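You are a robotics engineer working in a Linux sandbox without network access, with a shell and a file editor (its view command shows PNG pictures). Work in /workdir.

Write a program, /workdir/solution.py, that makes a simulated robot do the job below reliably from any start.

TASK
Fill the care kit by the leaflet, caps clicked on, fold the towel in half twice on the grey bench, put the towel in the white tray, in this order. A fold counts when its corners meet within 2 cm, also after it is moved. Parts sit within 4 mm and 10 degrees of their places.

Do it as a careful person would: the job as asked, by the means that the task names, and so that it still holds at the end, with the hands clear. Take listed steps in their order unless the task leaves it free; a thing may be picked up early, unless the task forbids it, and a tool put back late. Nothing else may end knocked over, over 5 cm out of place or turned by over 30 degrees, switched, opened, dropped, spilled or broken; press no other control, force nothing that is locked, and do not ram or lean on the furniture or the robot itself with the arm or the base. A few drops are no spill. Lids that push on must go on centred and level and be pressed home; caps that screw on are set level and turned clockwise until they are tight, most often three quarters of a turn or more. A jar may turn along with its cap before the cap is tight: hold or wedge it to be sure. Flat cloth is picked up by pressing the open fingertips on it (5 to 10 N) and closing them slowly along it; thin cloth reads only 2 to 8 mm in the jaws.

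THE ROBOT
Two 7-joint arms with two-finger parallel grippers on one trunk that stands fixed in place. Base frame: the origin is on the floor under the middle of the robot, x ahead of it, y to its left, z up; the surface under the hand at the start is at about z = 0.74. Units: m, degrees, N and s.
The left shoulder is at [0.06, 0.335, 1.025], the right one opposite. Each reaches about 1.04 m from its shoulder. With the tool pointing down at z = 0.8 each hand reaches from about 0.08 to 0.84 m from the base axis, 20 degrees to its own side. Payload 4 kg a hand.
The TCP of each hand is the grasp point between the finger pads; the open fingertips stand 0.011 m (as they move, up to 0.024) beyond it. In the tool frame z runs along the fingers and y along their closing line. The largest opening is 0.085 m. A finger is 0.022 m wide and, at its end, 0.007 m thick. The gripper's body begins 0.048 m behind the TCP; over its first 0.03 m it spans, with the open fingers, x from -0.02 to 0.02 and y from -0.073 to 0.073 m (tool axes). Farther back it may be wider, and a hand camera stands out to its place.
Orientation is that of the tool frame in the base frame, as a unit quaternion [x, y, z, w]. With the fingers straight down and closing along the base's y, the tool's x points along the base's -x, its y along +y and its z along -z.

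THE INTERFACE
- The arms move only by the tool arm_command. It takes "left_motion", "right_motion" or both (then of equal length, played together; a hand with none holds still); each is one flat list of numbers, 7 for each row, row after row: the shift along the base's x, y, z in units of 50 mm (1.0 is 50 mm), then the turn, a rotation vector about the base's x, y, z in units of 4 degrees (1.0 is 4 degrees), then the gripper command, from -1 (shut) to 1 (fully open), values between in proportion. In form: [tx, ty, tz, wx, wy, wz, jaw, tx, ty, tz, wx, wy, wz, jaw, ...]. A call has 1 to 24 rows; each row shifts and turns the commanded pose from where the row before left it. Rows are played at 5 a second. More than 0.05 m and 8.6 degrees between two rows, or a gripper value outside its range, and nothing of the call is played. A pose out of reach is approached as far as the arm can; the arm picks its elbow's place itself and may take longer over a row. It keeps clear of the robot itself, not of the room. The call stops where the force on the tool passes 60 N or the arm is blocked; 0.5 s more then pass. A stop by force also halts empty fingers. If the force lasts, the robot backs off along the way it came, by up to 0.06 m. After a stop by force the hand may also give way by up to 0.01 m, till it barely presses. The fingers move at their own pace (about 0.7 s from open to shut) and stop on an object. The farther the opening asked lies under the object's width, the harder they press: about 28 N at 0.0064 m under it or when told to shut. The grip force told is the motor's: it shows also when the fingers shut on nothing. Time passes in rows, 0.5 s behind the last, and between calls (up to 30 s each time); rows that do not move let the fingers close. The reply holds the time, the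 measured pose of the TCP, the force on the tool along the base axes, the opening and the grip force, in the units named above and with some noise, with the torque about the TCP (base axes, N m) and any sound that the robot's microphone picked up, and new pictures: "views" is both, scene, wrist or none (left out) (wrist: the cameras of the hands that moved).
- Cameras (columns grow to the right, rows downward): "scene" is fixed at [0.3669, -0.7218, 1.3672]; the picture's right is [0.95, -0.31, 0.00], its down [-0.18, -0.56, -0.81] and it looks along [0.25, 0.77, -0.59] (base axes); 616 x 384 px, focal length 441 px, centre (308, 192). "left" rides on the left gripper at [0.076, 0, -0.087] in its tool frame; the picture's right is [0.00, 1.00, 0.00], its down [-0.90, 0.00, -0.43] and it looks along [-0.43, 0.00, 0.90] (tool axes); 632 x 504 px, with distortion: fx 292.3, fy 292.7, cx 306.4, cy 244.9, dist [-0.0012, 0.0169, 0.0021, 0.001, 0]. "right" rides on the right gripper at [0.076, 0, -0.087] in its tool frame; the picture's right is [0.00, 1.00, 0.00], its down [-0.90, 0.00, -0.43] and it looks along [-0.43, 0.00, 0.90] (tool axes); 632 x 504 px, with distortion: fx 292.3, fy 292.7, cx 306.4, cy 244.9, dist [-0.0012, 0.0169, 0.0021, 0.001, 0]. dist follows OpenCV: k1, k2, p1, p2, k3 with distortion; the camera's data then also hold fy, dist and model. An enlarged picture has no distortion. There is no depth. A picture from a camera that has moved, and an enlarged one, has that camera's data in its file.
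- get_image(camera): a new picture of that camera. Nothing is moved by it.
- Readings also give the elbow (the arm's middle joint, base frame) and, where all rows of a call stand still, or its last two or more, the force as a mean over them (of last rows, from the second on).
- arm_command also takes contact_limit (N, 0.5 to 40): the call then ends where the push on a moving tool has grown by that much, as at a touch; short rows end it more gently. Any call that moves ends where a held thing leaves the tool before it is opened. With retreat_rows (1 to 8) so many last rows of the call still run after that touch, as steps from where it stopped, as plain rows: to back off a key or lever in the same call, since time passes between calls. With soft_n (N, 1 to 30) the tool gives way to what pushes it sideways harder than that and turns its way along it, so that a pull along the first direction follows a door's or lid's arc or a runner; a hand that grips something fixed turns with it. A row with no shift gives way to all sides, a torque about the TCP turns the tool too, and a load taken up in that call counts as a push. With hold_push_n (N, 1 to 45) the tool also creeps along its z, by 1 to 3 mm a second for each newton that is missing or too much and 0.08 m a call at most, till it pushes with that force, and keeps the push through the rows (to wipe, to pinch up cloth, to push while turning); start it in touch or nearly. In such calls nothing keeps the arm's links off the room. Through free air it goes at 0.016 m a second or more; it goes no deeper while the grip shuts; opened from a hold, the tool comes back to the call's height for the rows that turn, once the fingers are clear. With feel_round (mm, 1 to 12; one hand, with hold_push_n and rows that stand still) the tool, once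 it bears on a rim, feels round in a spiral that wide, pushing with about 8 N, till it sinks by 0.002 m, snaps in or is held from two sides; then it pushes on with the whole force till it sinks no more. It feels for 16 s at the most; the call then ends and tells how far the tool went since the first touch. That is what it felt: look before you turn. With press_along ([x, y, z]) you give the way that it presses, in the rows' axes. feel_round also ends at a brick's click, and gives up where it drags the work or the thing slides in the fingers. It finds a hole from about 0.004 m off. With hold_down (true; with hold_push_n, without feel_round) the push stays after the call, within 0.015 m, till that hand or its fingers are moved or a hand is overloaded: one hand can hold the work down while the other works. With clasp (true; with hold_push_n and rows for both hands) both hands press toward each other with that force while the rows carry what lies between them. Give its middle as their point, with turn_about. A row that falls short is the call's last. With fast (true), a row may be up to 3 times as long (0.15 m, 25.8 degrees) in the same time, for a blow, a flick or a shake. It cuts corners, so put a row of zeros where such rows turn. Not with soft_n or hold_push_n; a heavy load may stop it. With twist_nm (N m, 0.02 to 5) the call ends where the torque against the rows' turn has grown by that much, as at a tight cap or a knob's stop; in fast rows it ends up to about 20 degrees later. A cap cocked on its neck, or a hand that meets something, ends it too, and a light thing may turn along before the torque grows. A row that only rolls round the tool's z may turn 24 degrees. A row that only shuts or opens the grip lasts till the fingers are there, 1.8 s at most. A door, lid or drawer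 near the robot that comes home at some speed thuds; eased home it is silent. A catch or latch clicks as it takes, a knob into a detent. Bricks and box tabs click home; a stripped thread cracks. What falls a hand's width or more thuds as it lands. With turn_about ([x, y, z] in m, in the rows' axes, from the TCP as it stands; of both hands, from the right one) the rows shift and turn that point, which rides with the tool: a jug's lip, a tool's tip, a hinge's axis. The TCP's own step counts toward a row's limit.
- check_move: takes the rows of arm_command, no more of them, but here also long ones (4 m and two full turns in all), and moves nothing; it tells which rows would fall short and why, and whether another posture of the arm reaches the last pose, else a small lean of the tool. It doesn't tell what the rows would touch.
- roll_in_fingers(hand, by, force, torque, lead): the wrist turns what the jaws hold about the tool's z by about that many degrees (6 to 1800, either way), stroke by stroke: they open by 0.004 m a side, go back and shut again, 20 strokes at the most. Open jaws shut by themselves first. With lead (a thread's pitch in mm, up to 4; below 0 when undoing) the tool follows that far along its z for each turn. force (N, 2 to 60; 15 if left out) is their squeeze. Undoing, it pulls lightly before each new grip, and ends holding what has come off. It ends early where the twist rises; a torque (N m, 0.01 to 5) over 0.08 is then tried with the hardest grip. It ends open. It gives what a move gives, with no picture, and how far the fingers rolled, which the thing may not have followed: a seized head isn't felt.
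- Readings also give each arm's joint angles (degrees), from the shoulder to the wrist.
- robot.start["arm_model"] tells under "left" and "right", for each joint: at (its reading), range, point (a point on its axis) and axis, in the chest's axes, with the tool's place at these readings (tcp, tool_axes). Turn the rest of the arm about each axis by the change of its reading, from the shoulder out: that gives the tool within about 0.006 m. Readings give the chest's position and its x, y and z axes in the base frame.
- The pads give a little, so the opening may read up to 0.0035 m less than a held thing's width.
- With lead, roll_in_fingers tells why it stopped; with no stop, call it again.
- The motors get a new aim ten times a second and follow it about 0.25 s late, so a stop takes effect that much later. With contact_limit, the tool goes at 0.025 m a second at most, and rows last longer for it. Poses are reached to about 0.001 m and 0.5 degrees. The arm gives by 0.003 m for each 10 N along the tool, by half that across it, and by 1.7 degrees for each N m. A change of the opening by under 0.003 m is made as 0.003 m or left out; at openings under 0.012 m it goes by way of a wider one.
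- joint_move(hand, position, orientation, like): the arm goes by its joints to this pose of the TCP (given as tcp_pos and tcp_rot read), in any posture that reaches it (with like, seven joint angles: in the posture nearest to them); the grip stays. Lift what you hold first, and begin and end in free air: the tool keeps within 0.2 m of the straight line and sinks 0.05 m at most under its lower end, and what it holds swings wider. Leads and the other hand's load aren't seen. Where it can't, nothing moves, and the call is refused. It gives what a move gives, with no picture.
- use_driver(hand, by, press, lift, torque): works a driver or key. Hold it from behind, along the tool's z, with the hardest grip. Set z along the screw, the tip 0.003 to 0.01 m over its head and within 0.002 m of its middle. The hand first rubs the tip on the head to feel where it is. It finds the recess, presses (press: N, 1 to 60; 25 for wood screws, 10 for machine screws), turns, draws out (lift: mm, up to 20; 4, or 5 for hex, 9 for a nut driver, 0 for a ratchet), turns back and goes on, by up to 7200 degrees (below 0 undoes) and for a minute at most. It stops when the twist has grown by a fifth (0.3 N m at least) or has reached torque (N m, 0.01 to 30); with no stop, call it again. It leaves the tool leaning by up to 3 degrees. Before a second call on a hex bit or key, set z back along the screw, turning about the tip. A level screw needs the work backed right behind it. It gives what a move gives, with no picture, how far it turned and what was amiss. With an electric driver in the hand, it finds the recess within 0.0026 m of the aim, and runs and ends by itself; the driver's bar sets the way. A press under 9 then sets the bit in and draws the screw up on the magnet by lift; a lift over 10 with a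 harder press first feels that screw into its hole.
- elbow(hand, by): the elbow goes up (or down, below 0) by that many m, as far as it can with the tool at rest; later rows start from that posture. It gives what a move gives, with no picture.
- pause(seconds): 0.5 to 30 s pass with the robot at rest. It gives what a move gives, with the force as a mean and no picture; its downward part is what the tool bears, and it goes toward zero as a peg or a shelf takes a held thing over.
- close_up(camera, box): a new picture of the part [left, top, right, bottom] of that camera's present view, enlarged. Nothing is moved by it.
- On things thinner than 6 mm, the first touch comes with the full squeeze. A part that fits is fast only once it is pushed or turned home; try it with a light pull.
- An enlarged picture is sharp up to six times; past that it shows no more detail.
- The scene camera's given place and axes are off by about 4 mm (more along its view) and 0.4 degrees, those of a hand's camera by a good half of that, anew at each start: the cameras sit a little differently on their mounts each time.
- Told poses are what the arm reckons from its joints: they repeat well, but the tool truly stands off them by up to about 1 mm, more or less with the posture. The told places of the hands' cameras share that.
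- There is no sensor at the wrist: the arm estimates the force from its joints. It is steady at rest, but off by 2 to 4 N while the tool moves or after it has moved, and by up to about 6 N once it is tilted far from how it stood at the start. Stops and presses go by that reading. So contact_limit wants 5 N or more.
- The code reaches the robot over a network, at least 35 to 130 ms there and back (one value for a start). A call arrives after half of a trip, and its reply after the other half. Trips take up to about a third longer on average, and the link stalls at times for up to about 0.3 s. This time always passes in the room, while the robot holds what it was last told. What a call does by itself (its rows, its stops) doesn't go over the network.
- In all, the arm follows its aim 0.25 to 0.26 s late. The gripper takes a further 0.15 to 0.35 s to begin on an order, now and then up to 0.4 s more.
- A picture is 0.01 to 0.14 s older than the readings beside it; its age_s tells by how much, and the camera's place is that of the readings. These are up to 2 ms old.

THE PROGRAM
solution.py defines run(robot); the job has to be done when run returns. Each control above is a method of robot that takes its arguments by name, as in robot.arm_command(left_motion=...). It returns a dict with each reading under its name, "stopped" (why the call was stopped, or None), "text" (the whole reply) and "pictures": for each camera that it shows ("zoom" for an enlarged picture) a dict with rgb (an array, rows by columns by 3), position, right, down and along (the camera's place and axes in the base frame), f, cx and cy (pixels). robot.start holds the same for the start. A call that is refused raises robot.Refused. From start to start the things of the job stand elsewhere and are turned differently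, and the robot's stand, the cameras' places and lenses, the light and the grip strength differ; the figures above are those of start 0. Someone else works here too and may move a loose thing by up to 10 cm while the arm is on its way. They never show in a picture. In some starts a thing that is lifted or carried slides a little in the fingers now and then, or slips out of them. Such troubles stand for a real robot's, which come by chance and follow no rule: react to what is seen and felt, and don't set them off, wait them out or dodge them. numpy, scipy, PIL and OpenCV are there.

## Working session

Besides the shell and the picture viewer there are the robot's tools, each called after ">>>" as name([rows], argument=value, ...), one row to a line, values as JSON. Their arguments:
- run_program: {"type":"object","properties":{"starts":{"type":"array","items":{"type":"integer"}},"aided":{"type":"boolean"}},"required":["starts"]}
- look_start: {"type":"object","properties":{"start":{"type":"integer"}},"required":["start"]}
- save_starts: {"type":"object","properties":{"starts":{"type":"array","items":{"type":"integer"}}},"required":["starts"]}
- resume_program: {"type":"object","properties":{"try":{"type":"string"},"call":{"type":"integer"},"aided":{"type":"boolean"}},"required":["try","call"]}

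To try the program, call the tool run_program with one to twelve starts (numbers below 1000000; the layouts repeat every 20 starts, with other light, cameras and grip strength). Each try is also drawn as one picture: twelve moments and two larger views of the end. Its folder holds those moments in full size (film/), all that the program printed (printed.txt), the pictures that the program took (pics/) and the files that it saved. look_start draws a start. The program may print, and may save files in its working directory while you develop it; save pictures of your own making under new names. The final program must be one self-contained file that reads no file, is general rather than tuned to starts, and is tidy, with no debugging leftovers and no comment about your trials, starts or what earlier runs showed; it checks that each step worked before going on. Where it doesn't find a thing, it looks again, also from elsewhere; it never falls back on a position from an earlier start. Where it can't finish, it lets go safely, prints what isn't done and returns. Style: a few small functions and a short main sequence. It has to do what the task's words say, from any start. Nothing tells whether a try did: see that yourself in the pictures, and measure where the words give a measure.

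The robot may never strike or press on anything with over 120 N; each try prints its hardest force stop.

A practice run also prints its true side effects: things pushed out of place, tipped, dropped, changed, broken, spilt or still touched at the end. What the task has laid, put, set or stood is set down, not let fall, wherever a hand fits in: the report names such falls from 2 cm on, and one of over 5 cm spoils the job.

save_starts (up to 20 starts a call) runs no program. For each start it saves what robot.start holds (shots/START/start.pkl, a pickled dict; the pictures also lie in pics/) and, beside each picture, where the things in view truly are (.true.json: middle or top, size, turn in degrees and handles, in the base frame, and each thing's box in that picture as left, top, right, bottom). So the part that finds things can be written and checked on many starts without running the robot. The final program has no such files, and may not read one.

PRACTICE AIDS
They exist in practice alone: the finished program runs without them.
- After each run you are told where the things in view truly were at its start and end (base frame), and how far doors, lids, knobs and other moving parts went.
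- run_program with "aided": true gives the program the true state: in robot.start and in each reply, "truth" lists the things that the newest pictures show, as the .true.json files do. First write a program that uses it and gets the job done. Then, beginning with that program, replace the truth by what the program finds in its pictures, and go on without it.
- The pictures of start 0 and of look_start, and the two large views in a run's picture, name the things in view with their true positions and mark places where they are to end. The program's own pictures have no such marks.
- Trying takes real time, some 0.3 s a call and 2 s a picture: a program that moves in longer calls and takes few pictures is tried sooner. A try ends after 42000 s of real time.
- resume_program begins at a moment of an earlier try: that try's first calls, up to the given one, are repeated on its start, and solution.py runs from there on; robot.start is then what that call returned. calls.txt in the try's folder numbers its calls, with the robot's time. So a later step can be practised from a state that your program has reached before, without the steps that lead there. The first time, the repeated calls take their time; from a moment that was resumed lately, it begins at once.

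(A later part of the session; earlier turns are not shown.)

```bash
cd /workdir; sed -n 420,600p src/d_fold.py; cat src/e_main.py; cat exp_towel17.py
```

```text
        self.note("right off")
        for place in self.pulls(self.find(left, 0.1), 1, lambda end: easy_face_pose("right", end.point(AHEAD, 0.262), 0.022, 0.0)):
            if self.take_left(place, 1):
                break
        self.note("left off")
        ends = [fingertip(arms.pose[h])[:2] for h in HANDS]
        centre, angle, top = np.mean(ends, axis=0), bearing(ends[0] - ends[1]), np.array([self.front + 0.08, self.spot[1]])
        self.carry({h: changed(arms.pose[h], 0.015 * UP) for h in HANDS}, hold.poses(centre, angle, 0.04, 0.0))
        self.note("held")
        self.carry(*[hold.poses(centre + share * (top - centre), angle + share * (90 - angle), up, turned)
                     for share, up, turned in ((0.3, 0.16, 0.8), (1.0, hold.length + 0.047, 1.0))], speed=0.04)
        return hold

    def draw_out(self):
        """Bring the towel to lie flat with its far edge in the hands. Each pass swaps the near and the far edge, and the
        corners that the heap was pinched by stay creased: they must be in the hands now, so that they end up inside."""
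        for _ in range(4):
            hold = self.take_edge(*self.spread())
            self.creased_near = not self.creased_near
            self.comb(hold, flat=self.creased_near)
            if not self.creased_near:
                return hold
            self.withdraw(SIDE)
        raise Spoilt("the towel does not stay flat")

    def first_fold(self, hold):
        """Lay the far edge, which the hands hold, onto the near one. If its corners are not clean, it is laid back.
        The hands stop short by what the corners creep on when they are let go."""
        arms, radius = self.arms, TOWEL_SIDE / 2 - AHEAD
        near = {h: fingertip(arms.pose[h])[:2] + (0.045 - hold.length) * X + SIDE[h] * 0.02 * Y for h in HANDS}
        uneven = (hold.span + 0.005 + 2 * DEPTH - TOWEL_SIDE) / 2

        def arc(turn):
            left, right = near["left"] + [0.007, 0.002], near["right"] + [0.008, 0.001]
            along, ahead = unit(left - right), AHEAD + radius * (1 + heading(turn)[0])
            return hold.poses((left + right) / 2 - ahead * across(along) + uneven * along, bearing(along),
                              0.011 + 0.7 * radius * heading(turn)[1], np.interp(turn, [8, 45, 75, 170], [1.5, 1.0, 1.0, 0.0]))

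        for turns, reach in (((45, 60, 75, 90, 105), 0.09), ((120, 140), 0.04)):
            self.carry(*map(arc, turns), rest=1, views="wrist")
            self.note("arc")
            seen = {h: outermost(self.shape(arms.seen(h), near[h], 0.16)[0], Corner(h, near[h], 0.0), reach) for h in HANDS}
            near = {h: place for h, (place, _) in seen.items()}
            self.note("near", seen)
        if max(gap for _, gap in seen.values()) > 0.013 or not 0.272 < np.linalg.norm(near["left"] - near["right"]) < 0.31 \
                or abs(uneven) > 0.008:
            self.carry(*map(arc, (120, 90, 60, 45)), hold.flat(self.spot), speed=0.03, rest=1)
            self.withdraw(SIDE)
            raise Spoilt("the corners are not clean")
        self.carry(arc(155), arc(168), arc(180), speed=0.012, rest=1)
        self.note("landed")
        self.withdraw(SIDE)

    def second_fold(self):
        """Pull the left end over the bench's edge, grip it and peel it over onto the right end. Returns the corners there.
        It lands a little too far back and is drawn forward, which pulls its free part straight."""
        points, area = self.look(self.spot - 0.075 * X, 0.3)
        self.note("FOLD1")
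        if not neat(points, area, TOWEL_SIDE):
            raise Spoilt("the first fold is askew")
        corners = quad(points)
        angle = bearing(corners[0] - corners[1]) - 90
        for end in self.pulls(Corner("left", self.find(Corner("left", corners[0], angle), 0.03).place, angle), 2):
            near = self.find(Corner("right", end - 0.285 * Y, 0.0), 0.05).place
            self.note("stack", near)
            if self.take_left(end, 2):
                break
        self.note("left off")
        start, corners = fingertip(self.arms.pose["left"])[:2], Corner("right", near, bearing(end - near) - 90)
        goal = corners.point(start[0] - end[0] - 0.003, end[1] - start[1] - 0.0045)
        way = [{"left": face_pose("left", start + share * (goal - start) + aside * X, up, share * corners.angle, 0.0, tilt)}
               for share, aside, up, tilt in PEEL]
        self.carry(*way[:-4])
        self.carry(*way[-4:], speed=0.015, rest=1)
        self.note("over")
        self.withdraw({"left": -1.0})
        return corners

    # ------------------------------------------------------------ stowing

    def check_folded(self, corners):
        """Look whether the towel is a neat square. Returns its corners as they are seen."""
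        points, area = self.shape_below(corners.point(0.075, 0.075), 0.3)
        self.note("FOLD2")
        tip = tip_near(points, corners.place, heading(corners.angle + 45), 0.04)
        if not neat(points, area, TOWEL_SIDE / 2) or tip is None:
            raise Spoilt("the second fold is askew")
        return Corner("right", tip.place, (cv2.minAreaRect((points * 1000).astype(np.float32))[2] + 45) % 90 - 45)

    def pick_folded(self, corners):
        """Turn the folded towel's open side out over the left edge, and take it with the left hand. Returns the corners' place."""
        return next(place for place in self.pulls(Corner("left", corners.place, corners.angle + 90), 4) if self.take_left(place, 4))

    def hand_over(self, place):
        """Lift the folded towel, whose corners lie at a place beside the left hand's fingers, and pass them to the right hand.
        Till that has them, the gripped edge is kept level, or the layers would part; then the corners are turned up.
        The right fingers slide up to the corners nearly shut, which straightens them."""
        arms = self.arms
        self.note("left off")
        start, top = fingertip(arms.pose["left"])[:2], np.array([max(0.4, self.front + 0.12), self.left - 0.22])
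        self.carry(*[{"left": face_pose("left", start + share * (top - start), up, 0.0, 0.0, tilt, roll)} for share, up, tilt, roll in LIFT],
                   speed=0.025, rest=2)

        def both(turn, further):
            left, right = [face_pose(h, top, LIFT[-1][1] + turn / 900, 0.0, 0.0, tilt, 90) for h, tilt in zip(HANDS, (LIFT[-1][2] + turn, 88 - turn))]
            tips = fingertip(left) + rotation(left).apply([place[0] - start[0], 0.0, start[1] - place[1]])
            return {"left": left, "right": changed(right, tips + rotation(right).apply([STACK_GRIP[0] + further, 0.0, STACK_GRIP[1]]) - fingertip(right))}

        for further in (0.0, 0.008):
            grip = both(0, further)["right"]
            before, below = [changed(grip, rotation(grip).apply([0.028, 0.0, z]), opening=0.07) for z in (-0.07, 0.0)]
            arms.go("right", before, step=0.05)
            self.note("offered")
            arms.go("right", below, step=0.02, rest=1)
            arms.go("right", changed(below, opening=0.016), rest=1)
            arms.go("right", changed(grip, opening=0.016), step=0.01, rest=1)
            self.note("combed")
            arms.go("right", grip, rest=1)
            self.note("right off")
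            if self.feels("right", 4):
                self.carry(*[both(turn, further) for turn in (11, 22, 33, 43)])
                self.note("both")
                self.let_go(["left"], 0.03)
                arms.go("left", changed(arms.pose["left"], 0.12 * np.r_[Y, 0.0]))
                self.note("passed")
                self.bend(top)
                return
            self.let_go(["right"], 0.07)
        raise Spoilt("the right hand did not get all layers")

    def bend(self, place):
        """Let the towel droop over the right hand's lower finger, which turns its corners down."""
        if not BEND:
            return
        hanging = self.arms.pose["right"]
        self.carry({"right": easy_face_pose("right", place, 0.27, 0.0, 82, 8)}, rest=4)
        self.note("bent")
        self.carry({"right": hanging})

    def choose_way(self, tray):
        """The easiest way into the tray's empty part. The right hand keeps off the foam's side, and if it can off the leaflet's."""
        centre = from_frame(tray, POCKET)
        easy = easy_yaw("right", centre)

        def strain(angle):
            way = laying_way(centre, angle)
            return max(abs(stretch("right", p) - 0.48) for p in way) + max(abs(p[3] - easy) for p in way) / 1500 + 0.15 * max(heading(angle)[1], 0.0)

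        for angle in sorted((easy - 157 + wrap(tray[2] + side - easy + 157) for side in (0, 90, -90)), key=strain):
            for upright in (0, 8, 16, 24):
                way = laying_way(centre, angle, upright)
                if self.arms.reaches(*[{"right": p} for p in (*way, drawn_back(way[-1], *OUT_OF_TRAY))]):
                    print("way", round(angle), upright)
                    return [{"right": p} for p in way]
        raise Spoilt("the tray is out of reach")

    def lay_in(self, tray):
        """Lay the towel that hangs in the right hand into the tray."""
        way = self.choose_way(tray)
        self.carry(way[0], speed=0.03, rest=2)
        self.note("overtray")
        self.carry(*way[1:], speed=0.018, rest=1)
        self.note("laid")
        self.withdraw({"right": -1.0}, *OUT_OF_TRAY)

    def check_stowed(self, tray):
        """Look whether the towel lies in the tray's empty part as a neat square."""
        arms, centre = self.arms, from_frame(tray, POCKET)
        arms.go("right", within_reach("right", changed(arms.pose["right"], z=BENCH_Z + 0.17)))
        view = view_pose("right", at_height(centre, BENCH_Z), 0.3, arms.pose["right"][3], 0, 20)
        arms.go("right", within_reach("right", view), rest=1, views="wrist")
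        points, area = self.shape(arms.seen("right"), centre, 0.14)
        self.note("END")
        if not neat(points, area, TOWEL_SIDE / 2) or np.abs(to_frame(tray, points) - POCKET).max() > 0.104:
            raise Failed("the towel does not lie neatly in the tray")


# ---------------------------------------------------------------- the job

def fold_and_stow(towel, kit, undone):
    """Fold the towel twice and lay it in the tray. What goes wrong is put down and begun anew."""
    towel.survey_bench()
    for _ in range(4):
        undone[:] = STEPS[1:]
        try:
            towel.first_fold(towel.draw_out())
            corners = towel.check_folded(towel.second_fold())
            undone.pop(0)
            tray = kit.locate_tray()
            towel.hand_over(towel.pick_folded(corners))
            towel.lay_in(tray)
            towel.check_stowed(tray)
            return undone.clear()
        except Spoilt as trouble:
            print("Beginning anew:", trouble)
            towel.put_down()
    raise Failed("the towel went wrong again and again")


def run(robot):
    arms = Arms(robot)
    kit, towel, undone = Kit(arms), Towel(arms), list(STEPS)
    try:
        kit.fill()
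        undone.pop(0)
        fold_and_stow(towel, kit, undone)
    except (Failed, robot.Refused) as why:
        print(f"Not done: {', '.join(undone)} ({why}).")
        (kit if STEPS[0] in undone else towel).put_down()
import sys; sys.path.insert(0,'/workdir')
import os, sol, dev, json, pickle, glob, copy
from sol import *
dev.install(sol)
CFG={}
def corners(self):
    t=dev.truth(self.arms.reply,'towel') or dev.PICS.get('truth')
    return np.array(t['own_corners'])
def nearest(self,p):
    c=corners(self); return c[np.linalg.norm(c-p,axis=1).argmin()]
def in_tool(p,c): return rotation(p).inv().apply(c-fingertip(p))
mm=lambda v:(np.asarray(v)*1000).round().astype(int).tolist()
# tag: (hand whose fingertips the scene camera enlarges or 'c' for the corners, hand cameras to take)
SHOTS={'lifted':(None,[]),'gripped':(None,['left']),'FOLD1':(None,[]),'FOLD2':(None,[]),'look':(None,[]),'END':(None,[]),
       'laid':('c',[]),'off':(None,[]),'find':(None,[]),'arc':(None,[]),'over':('left',[]),'offered':('left',['right']),'passed':('right',[]),'bent':('right',[]),'combed':('right',['right']),'rightgrip':('right',[])}
def note(self,tag,value=None):
    arms=self.arms; c=corners(self); arms.mount['scene']=np.zeros(6); CFG['towel']=self
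    if tag=='tip': return dev.log('   tip err',mm(value-nearest(self,value)))
    if tag.endswith(' off'):
        p=arms.pose[tag.split()[0]]; d=np.linalg.norm(c-fingertip(p),axis=1)
        return dev.log('   ',tag,[mm(in_tool(p,k)) for k in c[d<max(0.1,d.min()+1e-6)]],'w',round(arms.width(tag.split()[0])*1000,1))
    if tag=='near':
        b=c[np.argsort(c[:,2])[:2]]; b=b[np.argsort(-b[:,1])]
        return dev.log('   near err',[(mm(value[h][0]-b[k,:2]),'z',mm(b[k,2]-0.74),'gap',mm(value[h][1])) for k,h in enumerate(HANDS)],mm(np.linalg.norm(value['left'][0]-value['right'][0])))
    if tag=='stack':
        return dev.log('   stack err',[mm(value-k[:2]) for k in c[np.argsort(c[:,1])[:2]]])
    dev.note(self,tag); tag=tag.split()[0]
    if tag=='look':
        CFG.setdefault('t0',arms.reply['t'])
        if arms.reply['t']-CFG['t0']>LIMIT: raise Failed('dev time limit')
    if tag not in SHOTS: return
    who,cams=SHOTS[tag]; pics={h:p for h,p in (arms.reply.get('pictures') or {}).items() if h in HANDS}; zoom={}
    if who:
        point=c.mean(axis=0) if who=='c' else fingertip(arms.pose[who])-0.04*UP
        zoom['scene']=arms.close_up('scene',arms.robot.start['pictures']['scene'],point,0.16)
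    if tag in('FOLD2','END'):
        h='left' if tag=='FOLD2' else 'right'; zoom[h]=arms.close_up(h,arms.seen(h),c.mean(axis=0),0.05)
        zoom['scene']=arms.close_up('scene',arms.robot.start['pictures']['scene'],c.mean(axis=0),0.16)
    for h in cams:
        if h not in pics: pics[h]=arms.robot.get_image(camera=h)['pictures'][h]
    n=len(glob.glob('snap_*.pkl'))
    pickle.dump(dict(tag=tag,t=arms.reply['t'],wide={h:remounted(p,arms.mount[h]) for h,p in pics.items()},zoom=zoom,corners=c,pose={h:p.copy() for h,p in arms.pose.items()}),open(f'snap_{n:02d}_{tag}.pkl','wb'))
Towel.note=note
KIT=not os.environ.get('NOKIT')
real_survey=Towel.survey_bench
def survey(self):
    CFG['towel']=self; dev.log('KIT done',self.arms.reply['t']); real_survey(self)
Towel.survey_bench=survey
if not KIT:
    Kit.fill=lambda self:None
    Kit.locate_tray=lambda self:np.array([CFG['towel'].front+0.24,CFG['towel'].left-0.23,0.0])
real_check=Towel.check_stowed
def check(self,tray):
    try: real_check(self,tray)
    finally: dev.log('in tray',mm(to_frame(tray,corners(self))-POCKET))
Towel.check_stowed=check
def run(robot):
    dev.watch(robot,None); dev.count_pics(robot); CFG.clear()
    sol.BEND=dev.start_no() in BENDS
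    sol.run(robot)
LIMIT=420
BENDS=(0,11,241,243,245,247,249,252)
```

```bash
cd /workdir; cat src/a_base.py
```

```text
"""Fill the care kit, fold the towel twice and lay it in the tray."""
import itertools

import cv2
import numpy as np
from scipy import ndimage
from scipy.optimize import least_squares
from scipy.spatial.transform import Rotation

HANDS = ("left", "right")
SIDE = {"left": 1.0, "right": -1.0}
SHOULDER = {"left": np.array([0.06, 0.335, 1.025]), "right": np.array([0.06, -0.335, 1.025])}
WRIST_TO_TCP = 0.31
ARM_FOLDED, ARM_REACH = 0.262, 0.715
UPPER_ARM, FOREARM = 0.42, 0.315
OPEN = 0.085
BENCH_Z = 0.74
CAMERA_IN_TOOL = np.array([0.076, 0.0, -0.087])
CAMERA_PITCH = 25.5
UP = np.array([0.0, 0.0, 1.0])
FINGERS_DOWN = Rotation.from_quat([0.0, 1.0, 0.0, 0.0])
FELL_SHORT = "the arm fell short"
STEPS = ("fill the kit", "fold the towel twice", "put the towel in the tray")


class Failed(Exception):
    """A step of the job cannot be finished."""


# ---------------------------------------------------------------- geometry

def unit(v):
    return np.asarray(v, float) / max(np.linalg.norm(v), 1e-9)


def heading(degrees):
    return np.array([np.cos(np.radians(degrees)), np.sin(np.radians(degrees))])


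def bearing(v):
    return float(np.degrees(np.arctan2(v[1], v[0])))


def wrap(degrees):
    return (degrees + 180.0) % 360.0 - 180.0


def across(v):
    return np.array([-v[1], v[0]])


def from_frame(frame, xy):
    """Base-frame places of points that are given in a frame (x, y, yaw)."""
    xy = np.asarray(xy, float)
    return frame[:2] + xy[..., :1] * heading(frame[2]) + xy[..., 1:2] * heading(frame[2] + 90)


def to_frame(frame, xy):
    return (np.asarray(xy)[..., :2] - frame[:2]) @ np.array([heading(frame[2]), heading(frame[2] + 90)]).T


def at_height(xy, z):
    xy = np.asarray(xy, float)[..., :2]
    return np.concatenate([xy, np.broadcast_to(z, xy.shape[:-1])[..., None]], axis=-1)


# ---------------------------------------------------------------- motion
# A pose is [x, y, z, yaw, lean x, lean y, opening]. The yaw is not wrapped, so that it also
# says which way round the wrist turns; at 180 the camera is on the far side of the hand.
# The lean is the horizontal direction, in degrees, that the fingers point to.

def pose(position, yaw, lean=(0.0, 0.0), opening=OPEN):
    return np.array([*position, yaw, *lean, opening], float)


def changed(p, shift=(0.0, 0.0, 0.0), z=None, opening=None):
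    p = p.copy()
    p[:3] += shift
    p[2] = p[2] if z is None else z
    p[6] = p[6] if opening is None else opening
    return p


def rotation(p):
    lean = Rotation.from_rotvec([p[5], -p[4], 0.0], degrees=True)
    return lean * Rotation.from_euler("z", p[3], degrees=True) * FINGERS_DOWN


def finger_length(opening):
    """How far the fingertips stand beyond the TCP; the linkage pushes them out as it shuts."""
    return np.sqrt(0.0575 ** 2 - (opening / 2 - 0.0055) ** 2) - 0.033


def easy_yaw(hand, xy):
    """The yaw at which the last joint is in the middle of its range."""
    return 180.0 + bearing(np.asarray(xy)[:2] - SHOULDER[hand][:2])


def stretch(hand, p, shifts=0.0):
    """Distance from the shoulder to the wrist, also with the pose shifted."""
    return np.linalg.norm(p[:3] + shifts - WRIST_TO_TCP * rotation(p).apply(UP) - SHOULDER[hand], axis=-1)


def at_ease(hand, p):
    """Whether the arm reaches a pose without standing its upper arm on end."""
    return ARM_FOLDED + 0.01 < stretch(hand, p) < ARM_REACH and stretch(hand, p, -UPPER_ARM * UP) > FOREARM + 0.03


def within_reach(hand, p, outward=None):
    """The pose, with the fingers leant away from the shoulder or toward it as far as the arm needs."""
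    p = p.copy()
    outward = unit(p[:2] - SHOULDER[hand][:2]) if outward is None else outward
    for _ in range(45):
        p[4:6] += outward * (int(stretch(hand, p) > ARM_REACH) - int(stretch(hand, p) < ARM_FOLDED))
    return p


def rows(start, path):
    """The rows of arm_command that lead from a pose through the poses of a path."""
    numbers = []
    for last, p in zip([start, *path], path):
        turn = (rotation(p) * rotation(last).inv()).as_rotvec(degrees=True)
        numbers += [*(p[:3] - last[:3]) / 0.05, *turn / 4, np.clip(2 * p[6] / OPEN - 1, -1, 1)]
    return [float(v) for v in numbers]


class Arms:
    """Keeps the commanded pose of both hands and turns poses into rows."""

    def __init__(self, robot):
        self.robot = robot
        self.reply = robot.start
        self.pose = {}
        self.mount = {hand: np.zeros(6) for hand in HANDS}
        for hand in HANDS:
            yaw = easy_yaw(hand, self.position(hand)) - SIDE[hand] * self.reply[hand + "_joint angles"][6]
            self.pose[hand] = pose(self.position(hand), yaw, opening=min(self.width(hand), OPEN))
            self.sync(hand)

    def position(self, hand):
        return np.array(self.reply[hand + "_tcp_pos"])

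    def force(self, hand):
        return np.array(self.reply[hand + "_force"])

    def width(self, hand):
        return self.reply[hand + "_gripper_width"]

    def sync(self, hand):
        """Take the measured pose as the commanded one."""
        old = self.pose[hand]
        turn = Rotation.from_quat(self.reply[hand + "_tcp_rot"])
        along = turn.apply(UP)
        lean = unit(along[:2]) * np.degrees(np.arccos(min(-along[2], 1.0)))
        rest = rotation(pose(UP, 0.0, lean)).inv() * turn
        yaw = -bearing(rest.apply([1.0, 0.0, 0.0]))
        self.pose[hand] = pose(self.position(hand), old[3] + wrap(yaw - old[3]), lean, old[6])

    def send(self, paths, options):
        """One call with a pose a row for each hand in paths. Returns why it did not get to their end, if so."""
        self.reply = self.robot.arm_command(**{h + "_motion": rows(self.pose[h], path) for h, path in paths.items()}, **options)
        self.pose.update({h: path[-1].copy() for h, path in paths.items()})
        why = self.reply["stopped"] or (FELL_SHORT if any(map(self.astray, paths)) else None)
        for hand in paths if why else ():
            self.sync(hand)
        return why

    def play(self, paths, **options):
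        """Play paths of any length; an arm that falls short gets a second try."""
        for first in range(0, len(next(iter(paths.values()))), 24):
            part = {h: path[first:first + 24] for h, path in paths.items()}
            why = self.send(part, options)
            if why == FELL_SHORT:
                print("   short", {h: ((self.pose[h] - path[-1])[:6] * [1000, 1000, 1000, 1, 1, 1]).round().tolist() for h, path in part.items()})
                again = self.lines([{h: path[-1] for h, path in part.items()}], 0.03, 2)
                why = self.send({h: path[:24] for h, path in again.items()}, options)
            if why:
                return why
        return None

    def astray(self, hand):
        """Whether the hand is off its commanded pose without pressing on something."""
        turn = Rotation.from_quat(self.reply[hand + "_tcp_rot"]) * rotation(self.pose[hand]).inv()
        off = np.linalg.norm(self.position(hand) - self.pose[hand][:3]) > 0.008 or turn.magnitude() > np.radians(6)
        return off and np.linalg.norm(self.force(hand)) < 9

    def lines(self, goals, step, rest):
        """Paths that go straight through the goals, each a dict of poses by hand, then stand for rest rows."""
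        paths = {hand: [self.pose[hand]] for hand in goals[0]}
        for goal in goals:
            spans = [np.abs(goal[hand] - path[-1]) for hand, path in paths.items()]
            count = max(max(np.linalg.norm(s[:3]) / step, (s[3] + np.linalg.norm(s[4:6])) / 8.4) for s in spans)
            for hand, path in paths.items():
                path += list(np.linspace(path[-1], goal[hand], max(int(np.ceil(count - 1e-6)), 1) + 1)[1:])
        return {hand: path[1:] + path[-1:] * rest for hand, path in paths.items()}

    def move(self, *goals, step=0.04, rest=0, **options):
        return self.play(self.lines(goals, step, rest), **options)

    def go(self, hand, *poses, **options):
        return self.move(*[{hand: p} for p in poses], **options)

    def reaches(self, *goals):
        """Whether the hands could go straight through the goals, eight at the most."""
        motions = {}
        for hand in goals[0]:
            nodes = [self.pose[hand]] + [goal[hand] for goal in goals]
            motions[hand + "_motion"] = rows(nodes[0], [p for a, b in zip(nodes, nodes[1:]) for p in np.linspace(a, b, 4)[1:]])
        try:
            self.checked = self.robot.check_move(**motions)["text"]
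            return "short" not in self.checked
        except self.robot.Refused:
            return False

    def twisted(self, hand):
        """Whether the arm has wound itself round its shoulder or has turned its wrist over."""
        joints, p = self.reply[hand + "_joint angles"], self.pose[hand]
        toward = -SIDE[hand] * bearing(p[:3] - WRIST_TO_TCP * rotation(p).apply(UP) - SHOULDER[hand])
        return joints[1] < 0 or abs(joints[0] - toward) > 75 or joints[5] < 0

    def untwist(self, hand, p=None):
        """If the arm is twisted, go by its joints to a pose, or to the present one, in the usual posture."""
        if not self.twisted(hand):
            return
        p = self.pose[hand] if p is None else p
        wrist = p[:3] - WRIST_TO_TCP * rotation(p).apply(UP)
        like = [-SIDE[hand] * bearing(wrist - SHOULDER[hand]) - 15, 25, -25, 100, 10, 60, SIDE[hand] * (easy_yaw(hand, wrist) - p[3])]
        print("untwist", hand, self.reply[hand + "_joint angles"])
        try:
            self.reply = self.robot.joint_move(hand=hand, position=p[:3].tolist(), orientation=rotation(p).as_quat().tolist(),
                                               like=[float(np.clip(j, -170, 170)) for j in like])
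        except self.robot.Refused as why:
            print("   now refused", why)
            return
        print("   now", self.reply[hand + "_joint angles"], self.reply["t"])
        self.pose[hand] = changed(p, opening=self.pose[hand][6])
        self.sync(hand)

    def seen(self, hand):
        """The hand's picture from the end of the last move."""
        picture = self.reply.get("pictures", {}).get(hand) or self.robot.get_image(camera=hand)["pictures"][hand]
        return remounted(picture, self.mount[hand])

    def close_up(self, hand, picture, point, half):
        """An enlarged picture of what lies within half of a point in the hand's present picture."""
        size = np.clip(half * picture["f"] / np.linalg.norm(point - picture["position"]), 40, 200) * np.array([1.25, 1.0])
        middle = np.clip(project(picture, point), size, picture["rgb"].shape[1::-1] - size)
        reply = self.robot.close_up(camera=hand, box=[int(v) for v in (*middle - size, *middle + size)])
        return remounted(reply["pictures"]["zoom"], self.mount[hand])


# ---------------------------------------------------------------- pictures

def project(picture, points):
    """Pixels of points in the base frame."""
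    d = np.asarray(points, float) - picture["position"]
    depth = np.maximum(d @ picture["along"], 1e-3)
    x, y = d @ picture["right"] / depth, d @ picture["down"] / depth
    if "dist" in picture:
        k1, k2, p1, p2, k3 = picture["dist"]
        r2 = np.minimum(x * x + y * y, 4.0)
        gain = 1 + r2 * (k1 + r2 * (k2 + r2 * k3))
        x, y = (x * gain + 2 * p1 * x * y + p2 * (r2 + 2 * x * x),
                y * gain + p1 * (r2 + 2 * y * y) + 2 * p2 * x * y)
    return np.stack([picture["cx"] + picture["f"] * x, picture["cy"] + picture.get("fy", picture["f"]) * y], axis=-1)


def triangulate(pictures, pixels, guess):
    """The point that is seen at a pixel of each picture, and by how much the lines of sight miss it."""
    def misses(point):
        return np.concatenate([(project(p, point) - pixel) / p["f"] * np.linalg.norm(guess - p["position"]) for p, pixel in zip(pictures, pixels)])

    fit = least_squares(misses, guess, method="lm")
    return fit.x, np.abs(fit.fun).max()


def sample(image, pixels, outside=0.0):
    """Values of an image at pixels (rows by columns by 2) that count from the picture's corner."""
    pixels = (pixels - 0.5).astype(np.float32)
    return cv2.remap(image, pixels[..., 0], pixels[..., 1], cv2.INTER_LINEAR,
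                     borderMode=cv2.BORDER_CONSTANT, borderValue=[outside] * 4)


class Plan:
    """A square grid on a level plane; the first index runs along x, the second along y."""

    def __init__(self, centre, half, cell, z):
        self.cell, self.z = cell, z
        self.size = 2 * int(round(half / cell)) + 1
        self.origin = np.asarray(centre, float)[:2] - cell * (self.size // 2)
        self.points = at_height(self.place(np.moveaxis(np.indices((self.size, self.size)), 0, -1)), z)

    def place(self, index):
        return self.origin + self.cell * np.asarray(index)

    def index(self, xy):
        return (np.asarray(xy)[..., :2] - self.origin) / self.cell

    def draw(self, picture, image, outside=0.0):
        return sample(image, project(picture, self.points), outside)


def remounted(picture, mount):
    """The picture with its camera shifted and turned in its own axes."""
    axes = np.array([picture["right"], picture["down"], picture["along"]])
    right, down, along = Rotation.from_rotvec(mount[3:]).as_matrix().T @ axes
    return dict(picture, position=picture["position"] + mount[:3] @ axes, right=right, down=down, along=along)


def in_view(picture, pixels):
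    """Which pixels lie in the picture and clear of the fingers."""
    rows, columns = picture["rgb"].shape[:2]
    fingers = (pixels[..., 1] > picture["cy"] + 25) & ("dist" in picture)
    return (pixels > 2).all(axis=-1) & (pixels < [columns - 2, rows - 2]).all(axis=-1) & ~fingers


def steps_seen(picture, frame, model, reach):
    """Where the steps from dark to light of a model (rows of x, y, z and the way to the light side) are seen:
    model points, pixels and normals in m a pixel. Also how many of the model's points were in view."""
    model = np.array(model)
    points = at_height(from_frame(frame, model), model[:, 2])
    outward = at_height(from_frame(frame * [0, 0, 1], model[:, 3:]), 0.0)
    offsets = np.linspace(-reach, reach, 41)
    lines = project(picture, points[:, None] + offsets[:, None] * outward[:, None])
    rise = np.gradient(sample(cv2.GaussianBlur(picture["rgb"].mean(axis=2), (0, 0), 0.7), lines), offsets, axis=1)
    peak = rise.argmax(axis=1)
    weight = np.maximum(rise - 0.5 * rise.max(axis=1, keepdims=True), 0) * (np.abs(offsets - offsets[peak, None]) < 0.0015)
    found = points + outward * (weight @ offsets / (weight.sum(axis=1) + 1e-9))[:, None]
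    pixels = project(picture, found)
    tangent = project(picture, found + 0.001 * np.cross(outward, UP)) - pixels
    scale = np.linalg.norm(found - picture["position"], axis=1) / picture["f"] / (np.linalg.norm(tangent, axis=1) + 1e-9)
    visible = in_view(picture, lines).all(axis=1)
    seen = visible & (peak > 1) & (peak < 39) & (rise.max(axis=1) > 12 * np.percentile(picture["rgb"][::8, ::8], 80))
    return model[seen, :3], pixels[seen], (tangent[:, ::-1] * [-1, 1] * scale[:, None])[seen], visible.sum()


def fit_edges(model_of, pictures, frame, mount, reach):
    """The frame of a thing with straight edges, the camera's mounting error (refined only from
    several pictures), and the share of the edges in view that agree with them."""
    steps = np.diag([0.001, 0.001, 0.4, 0.001, 0.001, 0.001, 0.003, 0.003, 0.003])[:9 if len(pictures) > 1 else 3]
    state = np.r_[frame, mount]
    for width in (reach, max(reach / 2, 0.003), 0.003, 0.002):
        edges = [steps_seen(remounted(p, state[3:]), state[:3], model_of(state[:3], p["position"]), width) for p in pictures]

        def gaps(trial):
            return 1000 * np.concatenate([
                ((project(remounted(picture, trial[3:]), at_height(from_frame(trial, model), model[:, 2])) - pixels) * normals).sum(axis=1)
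                for picture, (model, pixels, normals, _) in zip(pictures, edges)])

        def misfit(change):
            trial, soft = state + change @ steps, 200 * width
            return np.r_[soft * np.arctan(gaps(trial) / soft), 0.2 * change[:3], 500 * trial[3:6], 400 * trial[6:]]

        state = state + least_squares(misfit, np.zeros(len(steps)), max_nfev=15).x @ steps
    return state[:3], state[3:], np.sum(np.abs(gaps(state)) < 1.5) / (sum(edge[3] for edge in edges) + 15)


def bench_colour(picture):
    """The colour of the commonest plain, nearly grey surface in a picture."""
    rgb = cv2.GaussianBlur(picture["rgb"].astype(np.float32), (0, 0), 2)[::4, ::4].reshape(-1, 3) + 4
    tint = np.log(rgb[:, [0, 2]] / rgb[:, [1]])
    grey = (np.abs(tint).max(axis=1) < 0.28) & (rgb[:, 1] > 0.5 * np.percentile(rgb[:, 1], 90))
    if grey.sum() < 50:
        return np.full(3, 160.0)
    votes, *edges = np.histogram2d(*tint[grey].T, bins=56, range=[[-0.28, 0.28]] * 2)
    peak = np.unravel_index(ndimage.gaussian_filter(votes, 1.0).argmax(), votes.shape)
    mode = np.array([edge[k] + 0.005 for edge, k in zip(edges, peak)])
    return np.median(rgb[grey & (np.abs(tint - mode).max(axis=1) < 0.04)], axis=0)


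def balanced(picture, white=None, blur=0.8):
    """The picture's colours relative to the bench's."""
    rgb = cv2.GaussianBlur(picture["rgb"].astype(np.float32), (0, 0), blur) + 4
    return (rgb / (bench_colour(picture) if white is None else white)).astype(np.float32)


def view_pose(hand, target, distance, yaw, lean=0.0, off_axis=0.0, opening=OPEN):
    """A pose whose camera has the target off_axis degrees above the middle of its picture.
    The fingers lean toward the camera's side by lean degrees."""
    p = pose(UP, yaw, -lean * heading(yaw), opening)
    angle = np.radians(CAMERA_PITCH - off_axis)
    p[:3] = target - rotation(p).apply(CAMERA_IN_TOOL + distance * np.array([-np.sin(angle), 0.0, np.cos(angle)]))
    return p
```

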